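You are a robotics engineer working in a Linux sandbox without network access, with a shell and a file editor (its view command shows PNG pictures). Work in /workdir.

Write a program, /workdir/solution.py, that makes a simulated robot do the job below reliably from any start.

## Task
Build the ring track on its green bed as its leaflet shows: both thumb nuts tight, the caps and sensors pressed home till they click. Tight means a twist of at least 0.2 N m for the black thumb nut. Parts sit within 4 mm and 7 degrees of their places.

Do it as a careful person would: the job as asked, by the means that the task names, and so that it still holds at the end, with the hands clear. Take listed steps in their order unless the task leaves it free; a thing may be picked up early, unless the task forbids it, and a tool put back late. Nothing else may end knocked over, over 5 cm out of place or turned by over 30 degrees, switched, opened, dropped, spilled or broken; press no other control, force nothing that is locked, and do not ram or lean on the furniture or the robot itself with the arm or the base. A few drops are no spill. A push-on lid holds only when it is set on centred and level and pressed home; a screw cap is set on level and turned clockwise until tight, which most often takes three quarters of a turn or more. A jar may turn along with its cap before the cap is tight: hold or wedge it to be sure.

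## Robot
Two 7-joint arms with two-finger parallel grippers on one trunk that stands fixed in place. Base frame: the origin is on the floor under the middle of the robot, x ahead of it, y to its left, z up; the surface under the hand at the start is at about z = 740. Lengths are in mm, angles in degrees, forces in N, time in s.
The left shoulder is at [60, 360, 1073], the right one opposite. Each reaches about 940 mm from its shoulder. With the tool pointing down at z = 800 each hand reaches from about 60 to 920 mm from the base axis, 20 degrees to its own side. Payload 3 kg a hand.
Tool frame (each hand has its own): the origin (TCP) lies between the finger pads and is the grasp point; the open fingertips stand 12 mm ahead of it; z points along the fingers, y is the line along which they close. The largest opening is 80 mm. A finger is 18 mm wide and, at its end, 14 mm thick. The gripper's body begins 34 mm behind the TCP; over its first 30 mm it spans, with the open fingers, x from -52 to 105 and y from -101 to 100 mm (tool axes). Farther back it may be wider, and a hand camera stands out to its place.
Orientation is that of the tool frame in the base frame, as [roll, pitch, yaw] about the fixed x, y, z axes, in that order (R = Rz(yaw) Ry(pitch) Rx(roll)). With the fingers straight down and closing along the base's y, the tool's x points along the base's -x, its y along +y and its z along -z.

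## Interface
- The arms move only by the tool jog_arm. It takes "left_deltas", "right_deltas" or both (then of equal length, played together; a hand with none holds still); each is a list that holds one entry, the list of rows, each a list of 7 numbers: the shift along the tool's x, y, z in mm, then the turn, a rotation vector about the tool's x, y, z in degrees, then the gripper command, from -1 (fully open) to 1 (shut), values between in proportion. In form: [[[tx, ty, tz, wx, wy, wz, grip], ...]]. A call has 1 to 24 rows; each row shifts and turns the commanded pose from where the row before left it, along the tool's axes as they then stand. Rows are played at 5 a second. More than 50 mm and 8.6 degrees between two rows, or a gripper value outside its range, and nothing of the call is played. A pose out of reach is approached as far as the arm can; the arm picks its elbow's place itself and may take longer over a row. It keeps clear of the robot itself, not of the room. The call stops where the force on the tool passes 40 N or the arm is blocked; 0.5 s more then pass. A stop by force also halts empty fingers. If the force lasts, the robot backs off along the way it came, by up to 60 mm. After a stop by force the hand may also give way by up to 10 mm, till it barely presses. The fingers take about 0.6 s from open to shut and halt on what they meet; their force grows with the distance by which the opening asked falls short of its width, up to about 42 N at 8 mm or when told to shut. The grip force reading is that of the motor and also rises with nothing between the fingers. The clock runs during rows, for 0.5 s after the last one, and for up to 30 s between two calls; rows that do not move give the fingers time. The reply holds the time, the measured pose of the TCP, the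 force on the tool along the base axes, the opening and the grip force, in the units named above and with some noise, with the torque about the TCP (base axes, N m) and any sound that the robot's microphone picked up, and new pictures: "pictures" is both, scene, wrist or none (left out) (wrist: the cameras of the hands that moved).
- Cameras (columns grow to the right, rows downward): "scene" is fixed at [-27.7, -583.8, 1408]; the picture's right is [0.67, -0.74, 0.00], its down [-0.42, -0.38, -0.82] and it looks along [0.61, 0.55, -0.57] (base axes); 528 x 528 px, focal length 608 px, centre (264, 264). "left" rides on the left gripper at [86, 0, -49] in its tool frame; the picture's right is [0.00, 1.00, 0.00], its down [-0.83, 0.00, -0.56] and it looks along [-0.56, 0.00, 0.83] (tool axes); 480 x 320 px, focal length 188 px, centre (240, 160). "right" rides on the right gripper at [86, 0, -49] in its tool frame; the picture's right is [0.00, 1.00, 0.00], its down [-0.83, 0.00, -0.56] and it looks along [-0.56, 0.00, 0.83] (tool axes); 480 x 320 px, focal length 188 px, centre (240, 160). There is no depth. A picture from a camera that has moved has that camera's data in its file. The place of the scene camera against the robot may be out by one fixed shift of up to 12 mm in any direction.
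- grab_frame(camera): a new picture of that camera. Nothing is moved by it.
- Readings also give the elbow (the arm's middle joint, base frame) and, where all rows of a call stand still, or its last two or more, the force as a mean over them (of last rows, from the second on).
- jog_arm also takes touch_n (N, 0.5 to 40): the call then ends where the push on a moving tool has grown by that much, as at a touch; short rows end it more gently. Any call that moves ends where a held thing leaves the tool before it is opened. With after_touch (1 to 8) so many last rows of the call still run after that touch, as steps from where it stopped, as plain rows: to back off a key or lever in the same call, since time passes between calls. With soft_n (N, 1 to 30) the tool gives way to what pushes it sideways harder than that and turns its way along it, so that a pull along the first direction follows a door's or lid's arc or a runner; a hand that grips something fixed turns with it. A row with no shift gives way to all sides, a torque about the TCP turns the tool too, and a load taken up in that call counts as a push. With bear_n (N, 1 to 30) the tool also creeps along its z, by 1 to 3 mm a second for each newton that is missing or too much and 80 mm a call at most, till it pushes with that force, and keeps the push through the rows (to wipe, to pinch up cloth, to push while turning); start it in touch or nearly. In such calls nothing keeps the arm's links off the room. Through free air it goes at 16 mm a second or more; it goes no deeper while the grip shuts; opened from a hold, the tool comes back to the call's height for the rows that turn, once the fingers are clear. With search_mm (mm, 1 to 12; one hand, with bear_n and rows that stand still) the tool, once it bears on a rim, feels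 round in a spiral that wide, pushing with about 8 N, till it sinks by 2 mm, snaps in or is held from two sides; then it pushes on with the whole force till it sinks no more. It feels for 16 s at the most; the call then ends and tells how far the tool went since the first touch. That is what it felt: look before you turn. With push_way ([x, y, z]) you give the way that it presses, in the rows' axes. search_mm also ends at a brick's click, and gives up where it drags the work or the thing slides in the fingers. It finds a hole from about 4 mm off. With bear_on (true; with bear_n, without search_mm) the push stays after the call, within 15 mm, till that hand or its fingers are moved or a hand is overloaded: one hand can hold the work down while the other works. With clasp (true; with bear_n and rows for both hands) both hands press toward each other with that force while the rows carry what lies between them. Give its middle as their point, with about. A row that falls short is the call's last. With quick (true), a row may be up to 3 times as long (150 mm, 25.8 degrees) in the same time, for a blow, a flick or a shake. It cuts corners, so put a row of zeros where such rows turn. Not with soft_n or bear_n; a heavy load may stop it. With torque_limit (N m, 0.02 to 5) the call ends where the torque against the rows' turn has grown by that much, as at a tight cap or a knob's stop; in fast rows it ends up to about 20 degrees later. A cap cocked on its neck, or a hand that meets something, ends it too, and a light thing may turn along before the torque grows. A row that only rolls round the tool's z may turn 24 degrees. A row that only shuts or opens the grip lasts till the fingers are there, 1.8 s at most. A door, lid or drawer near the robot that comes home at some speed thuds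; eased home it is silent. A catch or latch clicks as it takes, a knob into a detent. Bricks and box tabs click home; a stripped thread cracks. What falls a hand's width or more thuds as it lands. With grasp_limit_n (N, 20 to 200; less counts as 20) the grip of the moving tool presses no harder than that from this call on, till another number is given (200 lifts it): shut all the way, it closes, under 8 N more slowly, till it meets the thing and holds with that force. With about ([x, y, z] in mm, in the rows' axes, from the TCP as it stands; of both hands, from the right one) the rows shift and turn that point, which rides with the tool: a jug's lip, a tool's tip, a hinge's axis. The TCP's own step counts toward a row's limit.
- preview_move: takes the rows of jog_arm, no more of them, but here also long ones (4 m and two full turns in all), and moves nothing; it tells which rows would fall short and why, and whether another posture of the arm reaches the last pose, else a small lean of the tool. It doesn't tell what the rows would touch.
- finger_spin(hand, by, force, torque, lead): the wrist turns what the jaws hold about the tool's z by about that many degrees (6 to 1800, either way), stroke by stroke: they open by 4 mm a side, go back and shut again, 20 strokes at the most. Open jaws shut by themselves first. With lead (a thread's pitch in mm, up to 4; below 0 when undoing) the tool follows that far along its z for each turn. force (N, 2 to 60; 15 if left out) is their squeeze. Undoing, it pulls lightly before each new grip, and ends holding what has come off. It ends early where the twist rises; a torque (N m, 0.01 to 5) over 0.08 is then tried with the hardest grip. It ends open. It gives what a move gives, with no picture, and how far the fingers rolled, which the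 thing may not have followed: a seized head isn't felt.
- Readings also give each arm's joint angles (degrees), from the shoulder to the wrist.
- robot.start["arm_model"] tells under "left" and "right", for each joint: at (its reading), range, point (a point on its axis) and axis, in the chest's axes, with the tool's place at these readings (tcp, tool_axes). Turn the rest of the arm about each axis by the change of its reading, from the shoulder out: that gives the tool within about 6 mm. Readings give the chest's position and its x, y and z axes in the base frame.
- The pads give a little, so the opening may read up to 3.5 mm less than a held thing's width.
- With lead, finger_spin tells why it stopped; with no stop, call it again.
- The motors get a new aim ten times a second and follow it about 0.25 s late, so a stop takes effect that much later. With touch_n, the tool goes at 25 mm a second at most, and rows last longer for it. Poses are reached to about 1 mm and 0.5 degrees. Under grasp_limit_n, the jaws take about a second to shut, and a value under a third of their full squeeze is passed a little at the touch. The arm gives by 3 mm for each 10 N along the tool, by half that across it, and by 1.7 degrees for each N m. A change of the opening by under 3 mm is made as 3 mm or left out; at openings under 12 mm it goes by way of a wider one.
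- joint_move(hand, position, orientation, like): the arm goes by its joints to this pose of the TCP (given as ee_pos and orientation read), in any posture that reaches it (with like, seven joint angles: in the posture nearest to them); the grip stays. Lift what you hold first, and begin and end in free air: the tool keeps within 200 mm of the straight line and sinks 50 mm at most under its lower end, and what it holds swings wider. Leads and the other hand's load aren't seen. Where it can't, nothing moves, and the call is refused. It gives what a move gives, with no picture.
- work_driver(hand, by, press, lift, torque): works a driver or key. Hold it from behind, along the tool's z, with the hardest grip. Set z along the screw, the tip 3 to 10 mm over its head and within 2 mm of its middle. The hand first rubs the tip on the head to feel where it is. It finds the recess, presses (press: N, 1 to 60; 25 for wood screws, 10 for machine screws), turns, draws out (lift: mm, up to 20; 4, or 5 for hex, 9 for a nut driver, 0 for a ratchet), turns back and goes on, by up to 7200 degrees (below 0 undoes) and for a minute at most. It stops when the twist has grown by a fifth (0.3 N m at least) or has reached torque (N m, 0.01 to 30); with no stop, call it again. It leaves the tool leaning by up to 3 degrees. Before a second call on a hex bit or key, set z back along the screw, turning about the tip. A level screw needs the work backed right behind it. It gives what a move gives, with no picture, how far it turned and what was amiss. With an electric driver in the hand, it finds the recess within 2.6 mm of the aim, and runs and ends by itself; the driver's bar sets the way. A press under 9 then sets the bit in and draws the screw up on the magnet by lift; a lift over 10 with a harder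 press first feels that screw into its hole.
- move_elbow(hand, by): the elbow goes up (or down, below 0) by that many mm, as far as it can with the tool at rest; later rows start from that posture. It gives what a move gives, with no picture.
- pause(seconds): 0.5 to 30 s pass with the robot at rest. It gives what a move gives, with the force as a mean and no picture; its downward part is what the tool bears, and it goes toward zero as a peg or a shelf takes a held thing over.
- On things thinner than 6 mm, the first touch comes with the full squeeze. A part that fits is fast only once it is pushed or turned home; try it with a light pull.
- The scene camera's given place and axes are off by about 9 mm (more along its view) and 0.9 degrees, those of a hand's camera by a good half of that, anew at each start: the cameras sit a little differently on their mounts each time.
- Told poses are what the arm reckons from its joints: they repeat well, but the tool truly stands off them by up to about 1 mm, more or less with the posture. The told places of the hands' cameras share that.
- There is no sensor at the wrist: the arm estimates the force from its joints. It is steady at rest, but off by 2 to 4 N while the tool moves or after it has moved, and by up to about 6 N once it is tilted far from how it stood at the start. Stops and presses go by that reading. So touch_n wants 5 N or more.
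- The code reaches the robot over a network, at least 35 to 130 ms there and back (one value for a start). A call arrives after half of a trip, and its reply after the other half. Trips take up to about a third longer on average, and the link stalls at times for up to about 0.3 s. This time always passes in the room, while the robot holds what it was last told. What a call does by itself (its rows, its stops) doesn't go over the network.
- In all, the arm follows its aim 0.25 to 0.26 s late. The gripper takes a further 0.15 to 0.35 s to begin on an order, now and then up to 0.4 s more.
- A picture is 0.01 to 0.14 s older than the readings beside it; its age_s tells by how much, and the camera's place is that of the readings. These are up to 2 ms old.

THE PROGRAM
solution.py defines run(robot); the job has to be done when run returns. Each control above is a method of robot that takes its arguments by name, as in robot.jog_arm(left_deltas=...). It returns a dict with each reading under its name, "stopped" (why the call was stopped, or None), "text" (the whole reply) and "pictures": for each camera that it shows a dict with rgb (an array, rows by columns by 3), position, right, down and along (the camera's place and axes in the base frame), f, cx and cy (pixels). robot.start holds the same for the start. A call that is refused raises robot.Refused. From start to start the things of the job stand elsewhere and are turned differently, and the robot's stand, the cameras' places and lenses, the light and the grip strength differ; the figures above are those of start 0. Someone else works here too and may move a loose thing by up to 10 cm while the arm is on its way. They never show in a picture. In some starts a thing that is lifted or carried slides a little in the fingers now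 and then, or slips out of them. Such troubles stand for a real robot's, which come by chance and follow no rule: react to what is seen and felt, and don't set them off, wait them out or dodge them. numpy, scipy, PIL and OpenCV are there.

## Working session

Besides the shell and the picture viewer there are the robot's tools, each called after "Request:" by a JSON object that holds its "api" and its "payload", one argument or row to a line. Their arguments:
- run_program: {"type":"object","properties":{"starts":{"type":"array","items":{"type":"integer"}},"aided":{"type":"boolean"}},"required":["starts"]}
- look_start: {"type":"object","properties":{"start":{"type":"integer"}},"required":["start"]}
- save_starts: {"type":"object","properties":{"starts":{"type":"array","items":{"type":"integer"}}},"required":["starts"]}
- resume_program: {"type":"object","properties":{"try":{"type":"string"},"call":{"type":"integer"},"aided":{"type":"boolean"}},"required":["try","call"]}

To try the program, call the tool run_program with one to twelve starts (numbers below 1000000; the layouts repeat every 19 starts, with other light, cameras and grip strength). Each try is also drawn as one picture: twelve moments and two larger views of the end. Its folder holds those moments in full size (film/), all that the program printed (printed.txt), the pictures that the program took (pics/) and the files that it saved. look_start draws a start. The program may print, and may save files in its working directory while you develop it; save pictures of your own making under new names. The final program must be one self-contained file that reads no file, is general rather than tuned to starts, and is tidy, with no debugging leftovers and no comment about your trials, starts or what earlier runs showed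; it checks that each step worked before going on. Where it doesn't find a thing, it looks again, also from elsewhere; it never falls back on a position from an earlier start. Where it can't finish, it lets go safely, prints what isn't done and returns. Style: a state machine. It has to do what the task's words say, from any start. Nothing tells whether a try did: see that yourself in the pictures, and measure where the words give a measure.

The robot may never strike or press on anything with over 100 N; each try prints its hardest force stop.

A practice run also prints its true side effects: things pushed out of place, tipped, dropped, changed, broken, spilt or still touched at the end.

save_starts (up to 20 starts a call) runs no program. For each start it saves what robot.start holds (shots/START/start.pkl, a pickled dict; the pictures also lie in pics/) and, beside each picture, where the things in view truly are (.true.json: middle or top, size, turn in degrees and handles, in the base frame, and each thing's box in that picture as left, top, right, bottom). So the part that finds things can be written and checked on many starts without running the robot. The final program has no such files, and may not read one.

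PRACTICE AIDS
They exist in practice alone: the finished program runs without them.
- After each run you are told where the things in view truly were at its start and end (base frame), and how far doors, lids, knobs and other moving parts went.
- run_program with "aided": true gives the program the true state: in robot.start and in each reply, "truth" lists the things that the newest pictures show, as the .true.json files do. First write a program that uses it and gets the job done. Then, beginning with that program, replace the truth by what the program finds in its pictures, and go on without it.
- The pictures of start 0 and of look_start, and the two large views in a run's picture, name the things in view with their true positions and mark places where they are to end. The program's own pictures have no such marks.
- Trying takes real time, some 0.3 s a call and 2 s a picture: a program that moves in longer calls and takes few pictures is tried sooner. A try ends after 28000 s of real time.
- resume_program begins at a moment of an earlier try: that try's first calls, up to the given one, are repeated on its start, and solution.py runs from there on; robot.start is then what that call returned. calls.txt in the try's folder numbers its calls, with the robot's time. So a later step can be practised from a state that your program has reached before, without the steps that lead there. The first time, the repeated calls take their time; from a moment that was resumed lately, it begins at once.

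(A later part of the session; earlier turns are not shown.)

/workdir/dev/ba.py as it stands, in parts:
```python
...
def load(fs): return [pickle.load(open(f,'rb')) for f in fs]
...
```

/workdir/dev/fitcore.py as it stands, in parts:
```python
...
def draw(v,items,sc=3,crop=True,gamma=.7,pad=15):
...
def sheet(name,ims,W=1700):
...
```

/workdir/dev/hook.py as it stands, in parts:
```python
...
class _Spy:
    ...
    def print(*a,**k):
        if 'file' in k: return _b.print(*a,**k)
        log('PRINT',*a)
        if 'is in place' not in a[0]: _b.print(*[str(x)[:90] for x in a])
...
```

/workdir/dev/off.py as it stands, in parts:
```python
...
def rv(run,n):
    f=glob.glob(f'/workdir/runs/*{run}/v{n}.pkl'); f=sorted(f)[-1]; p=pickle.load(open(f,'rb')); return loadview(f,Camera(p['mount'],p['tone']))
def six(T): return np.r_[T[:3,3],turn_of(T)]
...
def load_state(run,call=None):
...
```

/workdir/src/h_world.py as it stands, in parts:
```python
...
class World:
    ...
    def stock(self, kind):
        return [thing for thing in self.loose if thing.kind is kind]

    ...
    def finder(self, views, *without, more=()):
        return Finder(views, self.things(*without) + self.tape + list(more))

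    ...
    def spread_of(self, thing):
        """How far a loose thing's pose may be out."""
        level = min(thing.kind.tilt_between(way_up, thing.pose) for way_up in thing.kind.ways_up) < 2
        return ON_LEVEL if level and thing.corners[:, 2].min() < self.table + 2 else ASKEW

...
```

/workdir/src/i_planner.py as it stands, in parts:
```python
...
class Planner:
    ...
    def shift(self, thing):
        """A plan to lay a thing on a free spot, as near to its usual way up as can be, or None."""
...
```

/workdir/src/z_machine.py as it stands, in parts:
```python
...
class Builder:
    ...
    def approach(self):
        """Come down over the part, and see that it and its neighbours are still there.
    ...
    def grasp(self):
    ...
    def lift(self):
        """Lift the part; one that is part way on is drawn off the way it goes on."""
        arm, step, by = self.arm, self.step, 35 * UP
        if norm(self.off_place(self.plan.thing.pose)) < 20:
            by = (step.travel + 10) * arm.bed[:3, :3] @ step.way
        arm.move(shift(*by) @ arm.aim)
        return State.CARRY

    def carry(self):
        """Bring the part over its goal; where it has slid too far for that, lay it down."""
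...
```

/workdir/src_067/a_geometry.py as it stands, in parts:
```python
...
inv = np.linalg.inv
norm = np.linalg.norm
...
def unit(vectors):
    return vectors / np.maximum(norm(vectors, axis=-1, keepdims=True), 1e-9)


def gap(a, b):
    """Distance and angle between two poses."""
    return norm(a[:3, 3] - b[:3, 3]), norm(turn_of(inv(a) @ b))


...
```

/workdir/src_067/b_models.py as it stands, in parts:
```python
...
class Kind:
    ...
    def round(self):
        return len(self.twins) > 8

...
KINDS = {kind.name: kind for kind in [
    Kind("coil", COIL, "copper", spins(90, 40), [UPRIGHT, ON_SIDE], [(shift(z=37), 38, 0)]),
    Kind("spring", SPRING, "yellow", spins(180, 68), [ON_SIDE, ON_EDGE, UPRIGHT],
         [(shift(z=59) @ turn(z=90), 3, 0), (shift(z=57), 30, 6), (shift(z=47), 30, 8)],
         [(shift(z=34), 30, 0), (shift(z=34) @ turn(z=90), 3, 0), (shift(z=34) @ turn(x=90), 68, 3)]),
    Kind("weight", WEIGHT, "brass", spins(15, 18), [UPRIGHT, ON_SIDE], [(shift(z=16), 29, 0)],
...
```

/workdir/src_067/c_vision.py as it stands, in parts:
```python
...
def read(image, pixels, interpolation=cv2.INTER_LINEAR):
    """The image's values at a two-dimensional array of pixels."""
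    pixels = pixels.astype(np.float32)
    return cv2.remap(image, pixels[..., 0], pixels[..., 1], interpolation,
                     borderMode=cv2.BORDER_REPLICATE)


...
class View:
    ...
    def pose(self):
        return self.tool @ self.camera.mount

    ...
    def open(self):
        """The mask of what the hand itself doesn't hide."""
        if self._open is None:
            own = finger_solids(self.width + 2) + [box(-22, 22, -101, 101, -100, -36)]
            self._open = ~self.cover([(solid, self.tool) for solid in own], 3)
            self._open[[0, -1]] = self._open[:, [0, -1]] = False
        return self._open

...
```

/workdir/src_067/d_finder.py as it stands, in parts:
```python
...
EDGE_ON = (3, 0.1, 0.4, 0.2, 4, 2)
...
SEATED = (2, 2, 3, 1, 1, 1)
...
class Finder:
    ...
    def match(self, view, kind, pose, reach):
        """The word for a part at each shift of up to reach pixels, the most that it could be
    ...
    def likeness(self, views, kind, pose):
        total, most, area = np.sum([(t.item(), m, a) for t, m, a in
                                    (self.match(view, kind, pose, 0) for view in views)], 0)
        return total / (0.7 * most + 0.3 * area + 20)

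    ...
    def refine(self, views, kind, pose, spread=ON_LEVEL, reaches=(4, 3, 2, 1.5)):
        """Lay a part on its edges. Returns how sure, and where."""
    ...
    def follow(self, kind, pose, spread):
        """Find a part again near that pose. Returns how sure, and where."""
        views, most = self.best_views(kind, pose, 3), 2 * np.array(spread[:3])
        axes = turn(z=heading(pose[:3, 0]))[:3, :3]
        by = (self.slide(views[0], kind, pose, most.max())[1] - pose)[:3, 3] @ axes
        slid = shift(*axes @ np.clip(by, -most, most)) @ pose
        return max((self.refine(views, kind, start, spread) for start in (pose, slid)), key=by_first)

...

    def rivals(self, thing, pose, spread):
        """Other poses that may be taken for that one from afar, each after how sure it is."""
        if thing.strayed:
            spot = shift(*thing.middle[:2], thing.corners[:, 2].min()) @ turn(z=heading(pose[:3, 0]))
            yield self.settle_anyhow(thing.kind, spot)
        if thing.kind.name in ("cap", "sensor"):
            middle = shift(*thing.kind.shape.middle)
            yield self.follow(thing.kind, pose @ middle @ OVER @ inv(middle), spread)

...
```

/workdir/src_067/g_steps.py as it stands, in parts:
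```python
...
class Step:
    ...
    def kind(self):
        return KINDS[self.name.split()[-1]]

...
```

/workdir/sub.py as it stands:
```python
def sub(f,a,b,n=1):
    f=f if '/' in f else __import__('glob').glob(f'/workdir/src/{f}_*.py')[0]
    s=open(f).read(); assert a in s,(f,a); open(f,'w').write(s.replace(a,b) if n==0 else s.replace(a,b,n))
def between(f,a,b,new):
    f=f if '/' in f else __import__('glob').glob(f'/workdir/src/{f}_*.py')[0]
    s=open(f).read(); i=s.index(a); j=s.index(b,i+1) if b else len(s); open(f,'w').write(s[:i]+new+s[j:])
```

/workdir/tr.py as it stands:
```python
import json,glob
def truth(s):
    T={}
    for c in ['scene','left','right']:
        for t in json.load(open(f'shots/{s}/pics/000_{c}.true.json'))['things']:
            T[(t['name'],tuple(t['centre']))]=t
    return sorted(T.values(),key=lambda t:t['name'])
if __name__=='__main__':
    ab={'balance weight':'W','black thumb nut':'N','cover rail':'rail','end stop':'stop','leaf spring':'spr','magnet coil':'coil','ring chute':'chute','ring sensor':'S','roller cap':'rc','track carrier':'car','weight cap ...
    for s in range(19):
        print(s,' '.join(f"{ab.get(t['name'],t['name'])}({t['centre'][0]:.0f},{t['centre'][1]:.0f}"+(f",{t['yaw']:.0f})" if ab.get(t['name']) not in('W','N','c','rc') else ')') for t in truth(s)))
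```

View /workdir/v/r264.png

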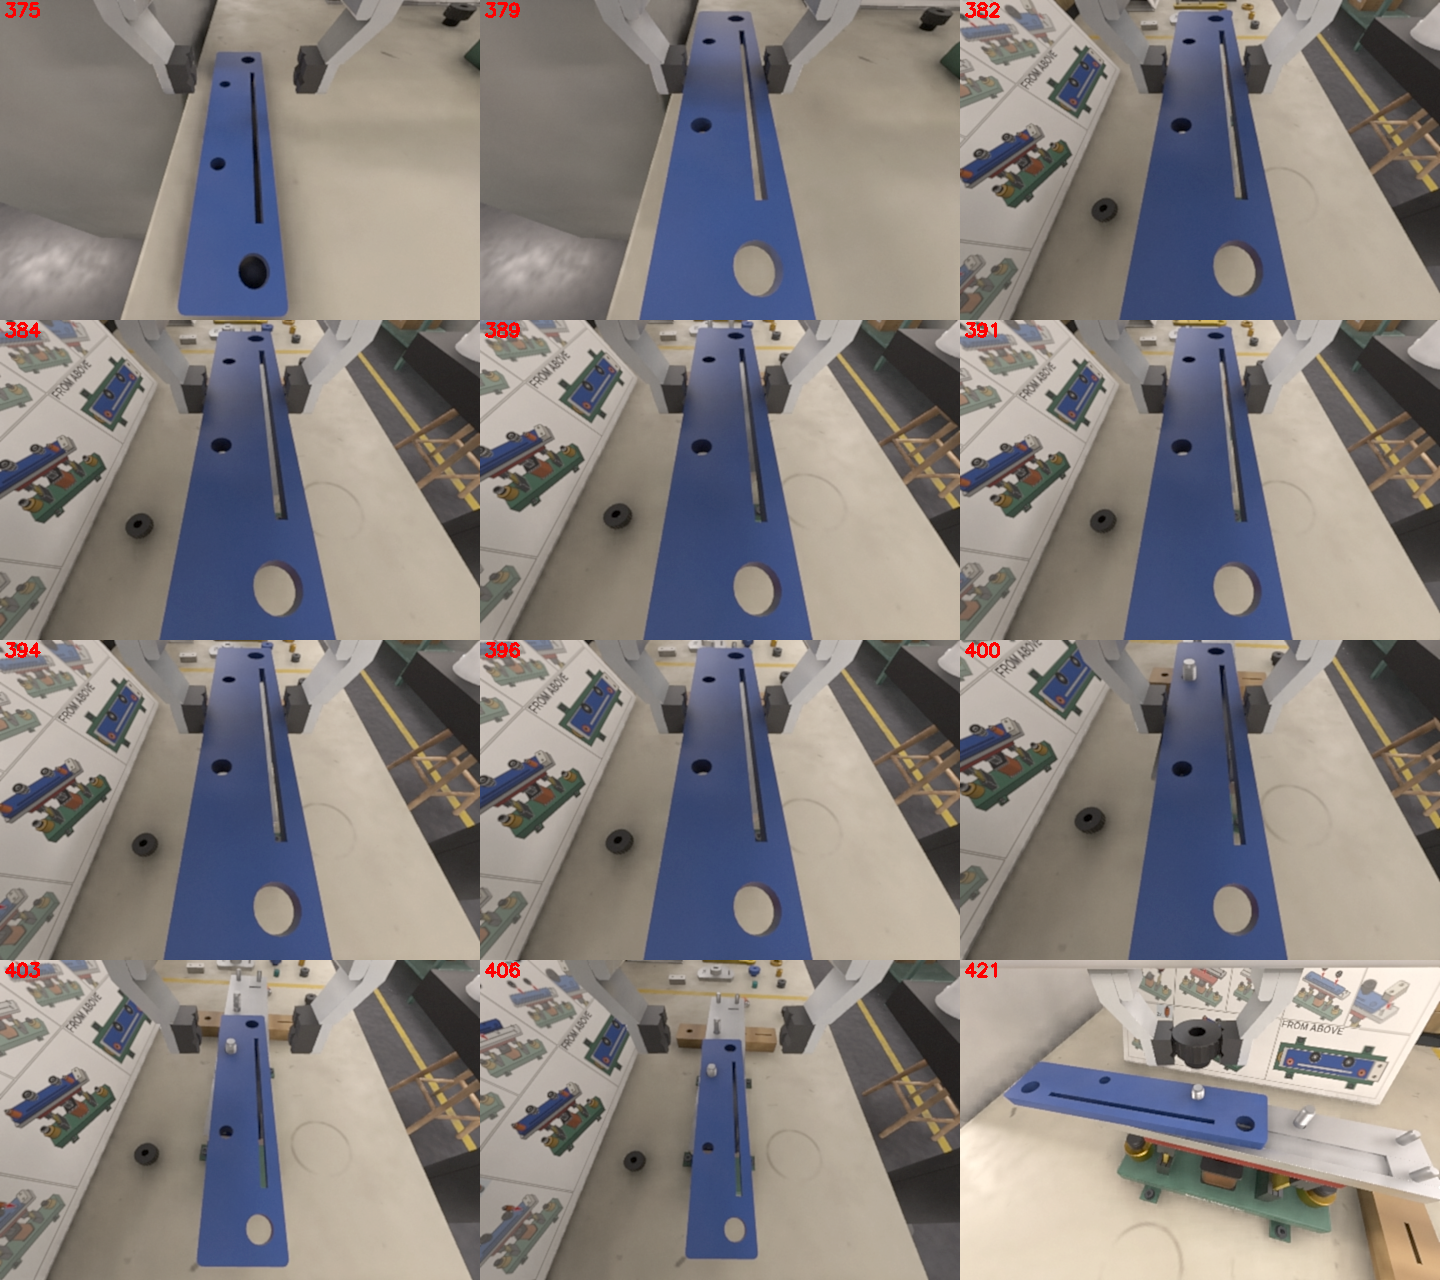

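```bash
cd /workdir && cat > dev/t_shift.py <<'E'
exec(open('/workdir/dev/off.py').read())
import collections
def cases(runs):
    for run in runs:
        L=open(f'runs/{run}/log.txt').read(); rec=pickle.load(open(f'runs/{run}/rec.pkl','rb'))
        for m in re.finditer(r'STATE choose [a-z ]+ call (\d+)\n(?:   #.*\n)*plan (\w+) \[(.*?)\] .*\nSTATE approach.*\n((?:(?!STATE).*\n)*)STATE grasp',L):
            vs=re.findall(r'view (\d+)',m[4]); k=m[2]
            if len(vs)!=2: continue
            w,arms,steps,pl=load_state(run,int(m[1])); uv=np.array(m[3].split(),float)
            t=min(w.stock(KINDS[k]),key=lambda t:norm(carry(inv(w.bed),t.middle)-uv))
            P=[p for n,kk,p in rec if n==vs[1] and kk==k]
            if t.strayed or not P: continue
            V=[rv(run.split('/')[-1],v) for v in vs]
            yield run,w,t,V,P[0]
def look(w,t,V,use_rivals=True):
    spread=EDGE_ON if t.kind.plate and abs(t.pose[2,2])>.9 else w.spread_of(t)
    for n in (1,2):
        f=w.finder(V[:n],t); sure,pose=f.follow(t.kind,t.pose,spread)
        if n>1:
            for o in f.rivals(t,pose,spread): sure,pose=o if o[0]>sure+0.03 else (sure,pose)
        if sure>.35 and f.refine(V[n-1:n],t.kind,pose,spread,(2,1.5))[0]>.17: t.pose=pose
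        else: return None
    return sure
if __name__=='__main__':
    runs=[r.split('/')[-1] for r in sorted(glob.glob('runs/06[0-9]_start*')) if glob.glob(r+'/rec.pkl')][int(sys.argv[1])::2]
    rng=np.random.default_rng(0); res=collections.defaultdict(lambda:collections.Counter()); t0=time.time(); good=collections.defaultdict(list); wrong=collections.defaultdict(list)
    for run,w,t,V,P in cases(runs):
        if time.time()-t0>520: break
        if res[t.kind.name]['n']>=8: continue
        res[t.kind.name]['n']+=1
        axis=np.argmax(np.ptp(t.kind.shape.corners,axis=0)*(np.abs(P[2,:3])<.5)); d=unit(P[:3,axis]*(1,1,0))
        for by in [0]+list(rng.choice((-1,1),4)*(np.array([14,30,55,85]) if t.kind.long else np.array([10,14,20,30]))):
            t.pose=shift(*(by*d+(by!=0)*np.r_[rng.normal(0,2,2),0]))@P
            s=look(w,t,V); off=norm(t.middle-carry(P,t.kind.shape.middle))
            o='lost' if s is None else 'ok' if off<2.5 else 'WRONG'
            res[t.kind.name][('0 ' if by==0 else '')+o]+=1
            if o=='WRONG': wrong[t.kind.name].append((int(by),round(float(off)),round(float(s),2)))
            if by==0 and s: good[t.kind.name].append(round(float(s),2))
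    for k,v in res.items(): print(k,dict(v),'good',min(good[k]),np.median(good[k]),'wrong',wrong[k][:8])
E
(python dev/t_shift.py 0 > /tmp/o0.txt 2>&1 &  python dev/t_shift.py 1 > /tmp/o1.txt 2>&1; wait); cat /tmp/o0.txt /tmp/o1.txt
```

```text
cap {'n': 7, '0 ok': 6, 'ok': 5, 'lost': 23, '0 WRONG': 1} good 0.65 0.68 wrong [(0, 3, 0.65)]
sensor {'n': 6, '0 ok': 6, 'ok': 7, 'lost': 17} good 0.45 0.665 wrong []
coil {'n': 5, '0 ok': 5, 'ok': 10, 'lost': 10} good 0.75 0.76 wrong []
spring {'n': 8, '0 ok': 8, 'WRONG': 17, 'lost': 15} good 0.58 0.655 wrong [(-10, 10, 0.64), (-14, 16, 0.56), (-20, 19, 0.54), (10, 10, 0.52), (-14, 11, 0.66), (-10, 10, 0.63), (-14, 15, 0.61), (-10, 12, 0.57)]
weight {'n': 8, '0 ok': 8, 'ok': 11, 'lost': 21} good 0.69 0.725 wrong []
carrier {'n': 3, '0 ok': 3, 'ok': 3, 'WRONG': 5, 'lost': 4} good 0.82 0.85 wrong [(30, 14, 0.44), (-85, 66, 0.44), (30, 12, 0.44), (-55, 36, 0.43), (30, 10, 0.45)]
chute {'n': 3, '0 ok': 3, 'ok': 1, 'WRONG': 11} good 0.91 0.93 wrong [(30, 8, 0.79), (-55, 40, 0.37), (85, 68, 0.6), (14, 5, 0.85), (-30, 26, 0.81), (-55, 58, 0.81), (-85, 85, 0.77), (14, 11, 0.8)]
rail {'n': 3, '0 ok': 3, 'ok': 3, 'WRONG': 4, 'lost': 5} good 0.88 0.9 wrong [(-30, 17, 0.42), (85, 68, 0.4), (30, 15, 0.58), (55, 38, 0.48)]
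nut {'n': 8, '0 ok': 8, 'ok': 15, 'lost': 17} good 0.59 0.765 wrong []
stop {'n': 2, '0 ok': 2, 'ok': 4, 'WRONG': 1, 'lost': 3} good 0.85 0.88 wrong [(20, 6, 0.66)]
coil {'n': 5, '0 ok': 5, 'ok': 9, 'lost': 11} good 0.78 0.8 wrong []
spring {'n': 8, '0 ok': 8, 'WRONG': 23, 'lost': 9} good 0.72 0.755 wrong [(-10, 11, 0.66), (14, 15, 0.54), (-10, 11, 0.68), (14, 12, 0.5), (20, 20, 0.43), (-10, 11, 0.63), (-14, 11, 0.63), (20, 17, 0.51)]
weight {'n': 8, '0 ok': 8, 'lost': 23, 'ok': 9} good 0.74 0.8049999999999999 wrong []
cap {'n': 8, '0 ok': 8, 'ok': 10, 'lost': 22} good 0.66 0.725 wrong []
carrier {'n': 5, '0 ok': 5, 'ok': 5, 'WRONG': 10, 'lost': 5} good 0.82 0.84 wrong [(30, 11, 0.63), (55, 36, 0.4), (-30, 10, 0.63), (-55, 48, 0.44), (-85, 71, 0.46), (30, 13, 0.55), (-30, 12, 0.42), (-30, 12, 0.63)]
chute {'n': 5, '0 ok': 5, 'WRONG': 18, 'ok': 2} good 0.84 0.97 wrong [(-14, 14, 0.83), (30, 17, 0.81), (-55, 52, 0.8), (85, 68, 0.58), (30, 7, 0.75), (55, 35, 0.64), (85, 69, 0.56), (-14, 8, 0.85)]
rail {'n': 5, '0 ok': 5, 'ok': 5, 'WRONG': 10, 'lost': 5} good 0.87 0.92 wrong [(30, 13, 0.58), (55, 39, 0.45), (55, 32, 0.62), (30, 11, 0.66), (55, 40, 0.53), (85, 71, 0.38), (30, 15, 0.64), (85, 66, 0.41)]
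nut {'n': 8, '0 ok': 8, 'ok': 9, 'lost': 23} good 0.78 0.8 wrong []
stop {'n': 5, '0 ok': 5, 'ok': 13, 'lost': 5, 'WRONG': 2} good 0.8 0.91 wrong [(20, 23, 0.6), (20, 3, 0.65)]
sensor {'n': 8, '0 ok': 8, 'ok': 13, 'lost': 19} good 0.58 0.685 wrong []
```

```bash
cd /workdir && PYTHONPATH=. python - <<'E'
from sub import *
sub('d','''    def rivals(self, thing, pose, spread):
        """Other poses that may be taken for that one from afar, each after how sure it is."""
''','''    def lengthwise(self, kind, pose, spread):
        """The likeliest pose along a part's own length, where its long edges fit all the same."""
        lengths = np.ptp(kind.shape.corners, axis=0) * (np.abs(pose[2, :3]) < 0.5)
        way, reach = unit(pose[:3, lengths.argmax()] * (1, 1, 0)), int(0.6 * lengths.max())
        slid = max((shift(*by * way) @ pose for by in range(-reach, reach + 1, 3)),
                   key=lambda other: self.likeness(self.views, kind, other))
        return self.follow(kind, slid, spread)

    def rivals(self, thing, pose, spread):
        """Other poses that may be taken for that one, each after how sure it is."""
        if thing.kind.long or thing.flat or thing.kind.name == "stop":
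            yield self.lengthwise(thing.kind, pose, spread)
''')
E
sed -i 's/if res\[t.kind.name\]\[.n.\]>=8: continue/if not (t.kind.long or t.flat or t.kind.name=="stop"): continue/; s#runs/06\[0-9\]_start#runs/0[4-6][0-9]_start#' dev/t_shift.py
(python dev/t_shift.py 0 > /tmp/o0.txt 2>&1 &  python dev/t_shift.py 1 > /tmp/o1.txt 2>&1; wait); cat /tmp/o0.txt /tmp/o1.txt
```

```text
carrier {'n': 23, '0 ok': 23, 'ok': 54, 'lost': 38} good 0.74 0.85 wrong []
chute {'n': 40, '0 ok': 30, 'ok': 82, 'WRONG': 78, '0 WRONG': 10} good 0.6 0.8049999999999999 wrong [(-14, 18, 0.7), (-30, 32, 0.7), (-55, 55, 0.7), (85, 61, 0.7), (14, 13, 0.61), (30, 10, 0.66), (55, 80, 0.65), (85, 66, 0.66)]
rail {'n': 21, '0 ok': 21, 'ok': 68, 'lost': 16} good 0.82 0.93 wrong []
stop {'n': 20, '0 ok': 20, 'ok': 44, 'lost': 36} good 0.56 0.8300000000000001 wrong []
rail {'n': 19, '0 ok': 19, 'ok': 65, 'lost': 11} good 0.88 0.92 wrong []
carrier {'n': 20, '0 ok': 20, 'ok': 47, 'lost': 26, 'WRONG': 7} good 0.82 0.85 wrong [(14, 71, 0.76), (30, 26, 0.72), (55, 108, 0.7), (85, 72, 0.76), (30, 72, 0.82), (85, 72, 0.82), (-14, 72, 0.8)]
chute {'n': 17, '0 ok': 17, 'ok': 68} good 0.89 0.95 wrong []
stop {'n': 16, '0 ok': 16, 'ok': 40, 'lost': 24} good 0.69 0.845 wrong []
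```

```bash
cd /workdir && sed -i 's/wrong\[t.kind.name\].append((int(by),/wrong[t.kind.name].append((run,V[1].name,int(by),/; s/wrong\[k\]\[:8\]/collections.Counter(x[:2] for x in wrong[k])/; s/if not (t.kind.long or t.flat or t.kind.name=="stop"): continue/if t.kind.name not in sys.argv[2:]: continue/' dev/t_shift.py
(python dev/t_shift.py 0 chute > /tmp/o0.txt 2>&1 &  python dev/t_shift.py 1 carrier > /tmp/o1.txt 2>&1; wait); cat /tmp/o0.txt /tmp/o1.txt
```

```text
chute {'n': 40, '0 ok': 30, 'ok': 80, 'WRONG': 80, '0 WRONG': 10} good 0.6 0.8049999999999999 wrong Counter({('042_start175', 'v174'): 5, ('042_start175', 'v181'): 5, ('042_start175', 'v224'): 5, ('042_start175', 'v232'): 5, ('042_start175', 'v239'): 5, ('042_start175', 'v258'): 5, ('042_start175', 'v265'): 5, ('042_start175', 'v279'): 5, ('042_start175', 'v291'): 5, ('042_start175', 'v315'): 5, ('042_start175', 'v128'): 4, ('042_start175', 'v144'): 4, ('042_start175', 'v198'): 4, ('042_start175', 'v205'): 4, ('042_start175', 'v251'): 4, ('042_start175', 'v272'): 4, ('042_start175', 'v303'): 4, ('042_start175', 'v323'): 4, ('042_start175', 'v167'): 3, ('042_start175', 'v212'): 3, ('048_start196', 'v105'): 2})
carrier {'n': 20, '0 ok': 20, 'ok': 46, 'lost': 28, 'WRONG': 6} good 0.82 0.85 wrong Counter({('048_start191', 'v24'): 3, ('046_start183', 'v82'): 1, ('054_start210', 'v24'): 1, ('055_start210', 'v24'): 1})
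```

```bash
cd /workdir && cat > /tmp/d5.py <<'E'
__name__='x'
exec(open('/workdir/dev/t_shift.py').read())
ims=[]
for r,v,kn in (('048_start196','v105','chute'),('048_start191','v24','carrier'),('046_start183','v82','carrier'),('054_start210','v24','carrier')):
    for run,w,t,V,P in cases([r]):
        if V[1].name!=v: continue
        k=t.kind; f=w.finder(V,t)
        print(r,k.name,'lik',[(by,round(float(f.likeness(V,k,P@shift(by))),2)) for by in range(-100,101,10)])
        bad=None
        for by in (-85,-55,-30,-14,14,30,55,85):
            t.pose=P@shift(by); s=look(w,t,V); d=six(inv(P)@t.pose); print('   ',by,s and round(float(s),2),d)
            if s and norm(d[:3])>2.5: bad=t.pose
        for x in V: ims.append(draw(x,[(k.shape,bad if bad is not None else P)],sc=1,crop=False))
sheet('sh',ims,W=1930)
E
python /tmp/d5.py
```

```text
048_start196 chute lik [(-100, 0.94), (-90, 0.95), (-80, 0.95), (-70, 0.97), (-60, 0.95), (-50, 0.93), (-40, 0.93), (-30, 0.94), (-20, 0.94), (-10, 0.95), (0, 0.97), (10, 0.94), (20, 0.9), (30, 0.86), (40, 0.82), (50, 0.78), (60, 0.73), (70, 0.68), (80, 0.65), (90, 0.59), (100, 0.53)]
    -85 0.79 [-84.06  -0.02   0.03   0.01  -0.06   0.03]
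    -55 0.82 [-57.9   -0.01   0.06   0.01  -0.06   0.02]
    -30 0.82 [-29.26   0.     0.1    0.02  -0.09   0.01]
    -14 0.97 [-0.08  0.    0.08  0.04 -0.02  0.  ]
    14 0.97 [-0.05 -0.    0.07  0.02  0.    0.  ]
    30 0.97 [-0.08 -0.    0.09  0.04 -0.01  0.  ]
    55 0.97 [-0.08  0.    0.09  0.04 -0.    0.01]
    85 0.97 [-0.08 -0.    0.08  0.03  0.01  0.  ]
048_start191 carrier lik [(-100, 0.18), (-90, 0.33), (-80, 0.45), (-70, 0.52), (-60, 0.53), (-50, 0.55), (-40, 0.58), (-30, 0.61), (-20, 0.71), (-10, 0.8), (0, 0.93), (10, 0.78), (20, 0.83), (30, 0.84), (40, 0.83), (50, 0.82), (60, 0.81), (70, 0.92), (80, 0.74), (90, 0.79), (100, 0.85)]
    -85 None [-85.   0.   0.   0.   0.   0.]
    -55 0.87 [-0.35 -0.01 -0.24  0.02 -0.08  0.03]
    -30 0.87 [-0.4  -0.02 -0.3   0.02 -0.03  0.02]
    -14 0.83 [-1.37  0.   -0.24  0.01 -0.16  0.04]
    14 0.76 [71.53 -0.04 -0.19  0.03  0.02 -0.09]
    30 0.72 [25.92  0.06  0.    0.    0.02  0.03]
    55 0.7 [108.93  -0.31  -0.13  -0.01   0.03  -0.33]
    85 0.7 [107.96  -0.05  -0.2   -0.    -0.05  -0.07]
046_start183 carrier lik [(-100, 0.04), (-90, 0.2), (-80, 0.32), (-70, 0.41), (-60, 0.44), (-50, 0.5), (-40, 0.6), (-30, 0.65), (-20, 0.7), (-10, 0.75), (0, 0.91), (10, 0.84), (20, 0.82), (30, 0.81), (40, 0.8), (50, 0.79), (60, 0.76), (70, 0.88), (80, 0.83), (90, 0.77), (100, 0.59)]
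    -85 None [-85.  -0.  -0.   0.  -0.   0.]
    -55 0.89 [-0.01  0.01  0.01  0.01  0.02  0.  ]
    -30 0.89 [ 0.25  0.    0.04  0.01  0.11 -0.03]
    -14 0.85 [-0.58 -0.01 -0.07 -0.03 -0.14  0.03]
    14 0.78 [ 7.77  0.01 -0.04  0.03 -0.03  0.04]
    30 0.89 [ 0.    0.01  0.02  0.01 -0.   -0.  ]
    55 0.89 [ 0.29  0.    0.07  0.01  0.1  -0.02]
    85 0.89 [ 0.28  0.01  0.07  0.02  0.12 -0.03]
054_start210 carrier lik [(-100, 0.16), (-90, 0.32), (-80, 0.43), (-70, 0.5), (-60, 0.52), (-50, 0.55), (-40, 0.6), (-30, 0.63), (-20, 0.73), (-10, 0.8), (0, 0.94), (10, 0.81), (20, 0.85), (30, 0.85), (40, 0.84), (50, 0.83), (60, 0.82), (70, 0.91), (80, 0.75), (90, 0.83), (100, 0.81)]
    -85 None [-85.   0.   0.  -0.   0.  -0.]
    -55 0.9 [ 0.14  0.06 -0.11 -0.    0.06  0.11]
    -30 0.9 [ 0.1   0.06 -0.16 -0.01  0.1   0.11]
    -14 0.81 [-1.63  0.09 -0.1  -0.03  0.07  0.11]
    14 0.89 [ 0.02  0.03 -0.02  0.05 -0.02  0.  ]
    30 0.81 [71.98  0.08 -0.13  0.05  0.03  0.04]
    55 0.81 [71.68  0.35 -0.15  0.04  0.05  0.31]
    85 0.82 [72.    0.07 -0.09  0.05 -0.01  0.03]
```

View /workdir/v/sh.png

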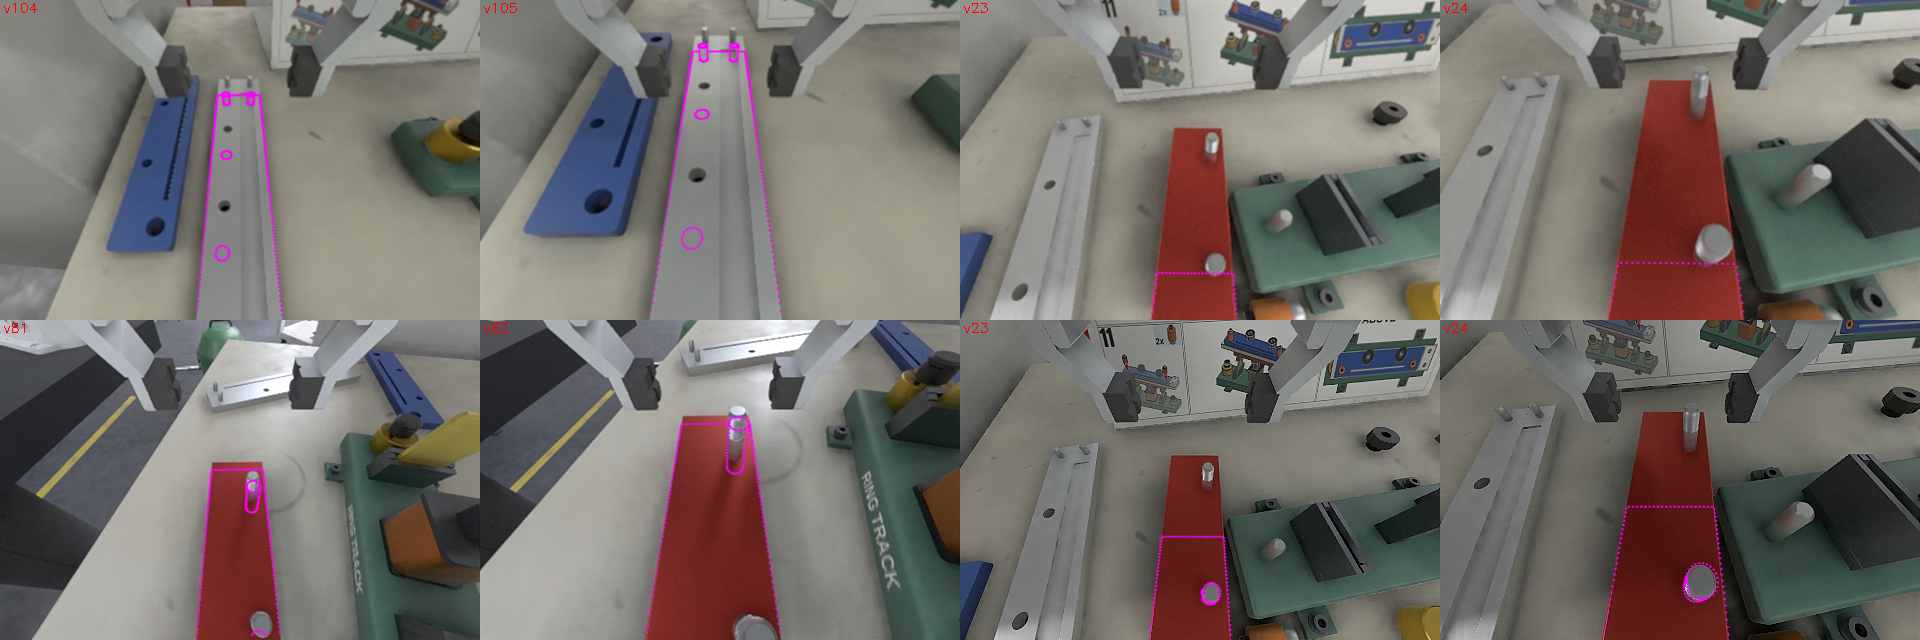

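```bash
cd /workdir && PYTHONPATH=. python - <<'E'
from sub import *
sub('d','''                   key=lambda other: self.likeness(self.views, kind, other))''','''                   key=lambda other: sum(self.match(view, kind, other, 0)[0].item() for view in self.views))''')
sub('/workdir/dev/t_shift.py',"if glob.glob(r+'/rec.pkl')]","if glob.glob(r+'/rec.pkl') and '042_' not in r]")
E
(python dev/t_shift.py 0 chute carrier rail stop > /tmp/o0.txt 2>&1 &  python dev/t_shift.py 1 chute carrier rail stop > /tmp/o1.txt 2>&1; wait); cat /tmp/o0.txt /tmp/o1.txt
```

```text
stop {'n': 19, '0 ok': 19, 'ok': 46, 'lost': 30} good 0.56 0.85 wrong Counter()
carrier {'n': 20, '0 ok': 20, 'ok': 44, 'lost': 36} good 0.8 0.85 wrong Counter()
chute {'n': 18, '0 ok': 18, 'ok': 72} good 0.84 0.96 wrong Counter()
rail {'n': 20, '0 ok': 20, 'ok': 70, 'lost': 10} good 0.82 0.93 wrong Counter()
rail {'n': 17, '0 ok': 17, 'ok': 61, 'lost': 7} good 0.88 0.94 wrong Counter()
carrier {'n': 17, '0 ok': 17, 'ok': 45, 'lost': 23} good 0.82 0.87 wrong Counter()
chute {'n': 15, '0 ok': 15, 'ok': 60} good 0.89 0.95 wrong Counter()
stop {'n': 14, '0 ok': 14, 'ok': 41, 'lost': 15} good 0.72 0.865 wrong Counter()
```

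```bash
cd /workdir && python - <<'E'
import cv2,glob,numpy as np
ns=[322,346,348,352,356,366,372,375]
ims=[]
for n in ns:
    f=glob.glob(f'runs/070_start264/pics/{n}_*.png')[0]; im=cv2.imread(f); im=(255*(im/255.)**.75).astype(np.uint8)[::-1,::-1].copy(); cv2.putText(im,str(n),(4,16),0,.6,(0,0,255),2); ims.append(im)
cv2.imwrite('v/r264.png',np.vstack([np.hstack(ims[i:i+4]) for i in range(0,8,4)]))
E
cat > dev/t_check.py <<'E'
exec(open('/workdir/dev/off.py').read())
import collections
runs=[r.split('/')[-1] for r in sorted(glob.glob('runs/0[4-6][0-9]_start*')) if glob.glob(r+'/rec.pkl') and '042_' not in r][int(sys.argv[1])::2]
res=collections.defaultdict(list); t0=time.time(); miss=collections.defaultdict(list)
for run in runs:
    L=open(f'runs/{run}/log.txt').read()
    for m in re.finditer(r'STATE check (carrier|chute|rail) call (\d+)\n((?:(?!STATE).*\n)*?)PRINT The \w+ is in place',L):
        if time.time()-t0>540: break
        vs=re.findall(r'view (\d+)',m[3]); w,arms,steps,pl=load_state(run,int(m[2])); st=next(s for s in steps if s.name==m[1]); k=st.kind
        V=[rv(run,v) for v in vs]; side=pickle.load(open(f'runs/{run}/v{vs[0]}.pkl','rb'))['side']; goal=arms[side=='right'].bed@st.place
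        f=w.finder(V,*w.stock(k)); sure,pose=f.refine(V,k,goal,SEATED); s2,p2=f.lengthwise(k,pose,SEATED)
        res[k.name].append((sure,s2-sure,gap(p2,goal)[0]))
        if gap(p2,goal)[0]>3.5 and s2>sure-.03: print(run,vs,k.name,round(sure,2),round(s2,2),six(inv(goal)@p2))
        for by in (-72,72):
            g=goal@shift(by); s,p=f.refine(V,k,g,SEATED); s2,p2=f.lengthwise(k,p,SEATED)
            miss[k.name].append((s,s>.35 and gap(p,g)[0]<3.5, s>.35 and gap(p,g)[0]<3.5 and not (s2>s+.05 and gap(p2,g)[0]>3.5)))
for k,v in res.items():
    v=np.array(v); m=np.array(miss[k],float); print(k,len(v),'sure min/med',v[:,0].min().round(2),np.median(v[:,0]).round(2),'max gain',v[:,1].max().round(2),'shifted: max sure',m[:,0].max().round(2),'accepted before',m[:,1].sum(),'after',m[:,2].sum(),'of',len(m))
E
(python dev/t_check.py 0 > /tmp/o0.txt 2>&1 &  python dev/t_check.py 1 > /tmp/o1.txt 2>&1; wait); cat /tmp/o0.txt /tmp/o1.txt
```

```text
carrier 21 sure min/med 0.83 0.86 max gain 0.05 shifted: max sure 0.82 accepted before 41.0 after 0.0 of 42
chute 20 sure min/med 0.89 0.92 max gain 0.0 shifted: max sure 0.84 accepted before 40.0 after 0.0 of 40
rail 20 sure min/med 0.87 0.93 max gain 0.0 shifted: max sure 0.79 accepted before 30.0 after 0.0 of 40
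chute 17 sure min/med 0.88 0.92 max gain 0.0 shifted: max sure 0.88 accepted before 34.0 after 1.0 of 34
rail 17 sure min/med 0.9 0.93 max gain 0.0 shifted: max sure 0.82 accepted before 26.0 after 0.0 of 34
carrier 17 sure min/med 0.82 0.87 max gain 0.07 shifted: max sure 0.78 accepted before 32.0 after 0.0 of 34
```

View /workdir/v/r264.png

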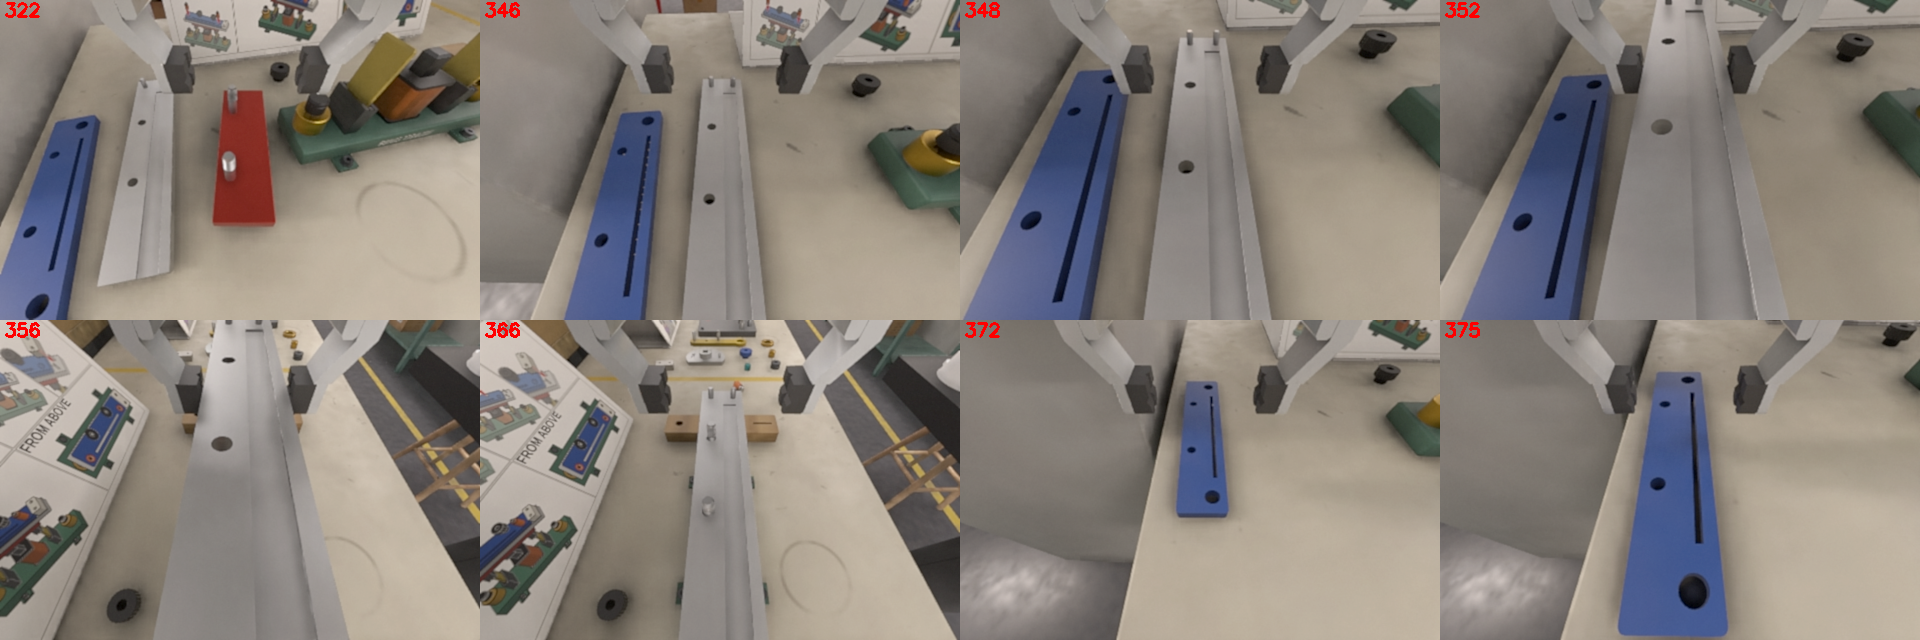

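```bash
cd /workdir && PYTHONPATH=. python - <<'E'
from sub import *
between('d','    def lengthwise(','        if thing.strayed:','''    def has_slid(self, kind, pose, spread):
        """Whether a part lies elsewhere along its own length, where its long edges fit all the same."""
        lengths = np.ptp(kind.shape.corners, axis=0) * (np.abs(pose[2, :3]) < 0.5)
        way, reach = pose[:3, lengths.argmax()], int(0.6 * lengths.max())
        slid = max((shift(*by * way) @ pose for by in range(-reach, reach + 1, 3)),
                   key=lambda other: sum(self.match(view, kind, other, 0)[0].item() for view in self.views))
        (here, _), (there, slid) = (self.refine(self.views, kind, start, spread) for start in (pose, slid))
        return abs((slid - pose)[:3, 3] @ way) > 8 and there > here + 0.02

    def rivals(self, thing, pose, spread):
        """Other poses that may be taken for that one from afar, each after how sure it is."""
''')
E
cat > dev/t_slid.py <<'E'
exec(open('/workdir/dev/off.py').read())
import collections
runs=[r.split('/')[-1] for r in sorted(glob.glob('runs/0[4-6][0-9]_start*')) if glob.glob(r+'/rec.pkl') and '042_' not in r][int(sys.argv[1])::2]
res=collections.defaultdict(collections.Counter); rng=np.random.default_rng(1); t0=time.time()
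def test(tag,run,w,V,k,P,spread,without):
    f=w.finder(V,*without); r=res[tag,k.name]; r['n']+=1
    if f.has_slid(k,P,spread): r['FALSE']+=1; print('false',tag,run,V[0].name,k.name)
    axis=np.argmax(np.ptp(k.shape.corners,axis=0)*(np.abs(P[2,:3])<.5))
    for by in ((72,-72,rng.choice((-1,1))*rng.uniform(15,100)) if k.long else (24,-24)):
        Q=shift(*by*P[:3,axis])@P; s,Q=f.refine(V,k,Q,spread)
        if gap(Q,P)[0]>8 and not f.has_slid(k,Q,spread): r['missed']+=1
        else: r['caught']+=1
for run in runs:
    if time.time()-t0>540: print('cut'); break
    L=open(f'runs/{run}/log.txt').read(); rec=pickle.load(open(f'runs/{run}/rec.pkl','rb'))
    for m in re.finditer(r'STATE choose [a-z ]+ call (\d+)\n(?:   #.*\n)*plan (carrier|chute|rail|stop) .*\nSTATE approach.*\n((?:(?!STATE).*\n)*)STATE grasp.*\n(?:   #.*\n)*STATE lift.*\n(?:   #.*\n)*STATE carry.*\n(?:   #.*\n)*   view (\d+)',L):
        vs=re.findall(r'view (\d+)',m[3]); k=KINDS[m[2]]; w,arms,steps,pl=load_state(run,int(m[1])); t=w.stock(k)[0]
        for tag,v in (('near',vs[-1]),('hand',m[4])):
            P=[p for n,kk,p in rec if n==v and kk==k.name]
            if P: test(tag,run,w,[rv(run,v)],k,P[0],w.spread_of(t),[t])
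    for m in re.finditer(r'STATE check (carrier|chute|rail|stop) call (\d+)\n((?:(?!STATE).*\n)*?)PRINT The \w+ is in place',L):
        vs=re.findall(r'view (\d+)',m[3]); w,arms,steps,pl=load_state(run,int(m[2])); st=next(s for s in steps if s.name==m[1]); k=st.kind
        V=[rv(run,v) for v in vs]; side=pickle.load(open(f'runs/{run}/v{vs[0]}.pkl','rb'))['side']
        test('check',run,w,V,k,w.finder(V,*w.stock(k)).refine(V,k,arms[side=='right'].bed@st.place,SEATED)[1],SEATED,w.stock(k))
for k in sorted(res): print(k,dict(res[k]))
E
(python dev/t_slid.py 0 > /tmp/o0.txt 2>&1 &  python dev/t_slid.py 1 > /tmp/o1.txt 2>&1; wait); cat /tmp/o0.txt /tmp/o1.txt
```

```text
('check', 'carrier') {'n': 21, 'caught': 63}
('check', 'chute') {'n': 20, 'caught': 60}
('check', 'rail') {'n': 20, 'caught': 60}
('check', 'stop') {'n': 21, 'caught': 42}
('hand', 'carrier') {'n': 25, 'caught': 74, 'missed': 1}
('hand', 'chute') {'n': 21, 'caught': 62, 'missed': 1}
('hand', 'rail') {'n': 21, 'caught': 63}
('hand', 'stop') {'n': 26, 'missed': 2, 'caught': 50}
('near', 'carrier') {'n': 25, 'caught': 75}
('near', 'chute') {'n': 21, 'caught': 63}
('near', 'rail') {'n': 21, 'caught': 63}
('near', 'stop') {'n': 26, 'caught': 52}
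('check', 'carrier') {'n': 17, 'caught': 51}
('check', 'chute') {'n': 17, 'missed': 1, 'caught': 50}
('check', 'rail') {'n': 17, 'caught': 51}
('check', 'stop') {'n': 16, 'caught': 32}
('hand', 'carrier') {'n': 21, 'caught': 63}
('hand', 'chute') {'n': 19, 'caught': 56, 'missed': 1}
('hand', 'rail') {'n': 17, 'caught': 51}
('hand', 'stop') {'n': 21, 'caught': 42}
('near', 'carrier') {'n': 21, 'caught': 63}
('near', 'chute') {'n': 19, 'caught': 57}
('near', 'rail') {'n': 17, 'caught': 51}
('near', 'stop') {'n': 21, 'caught': 42}
```

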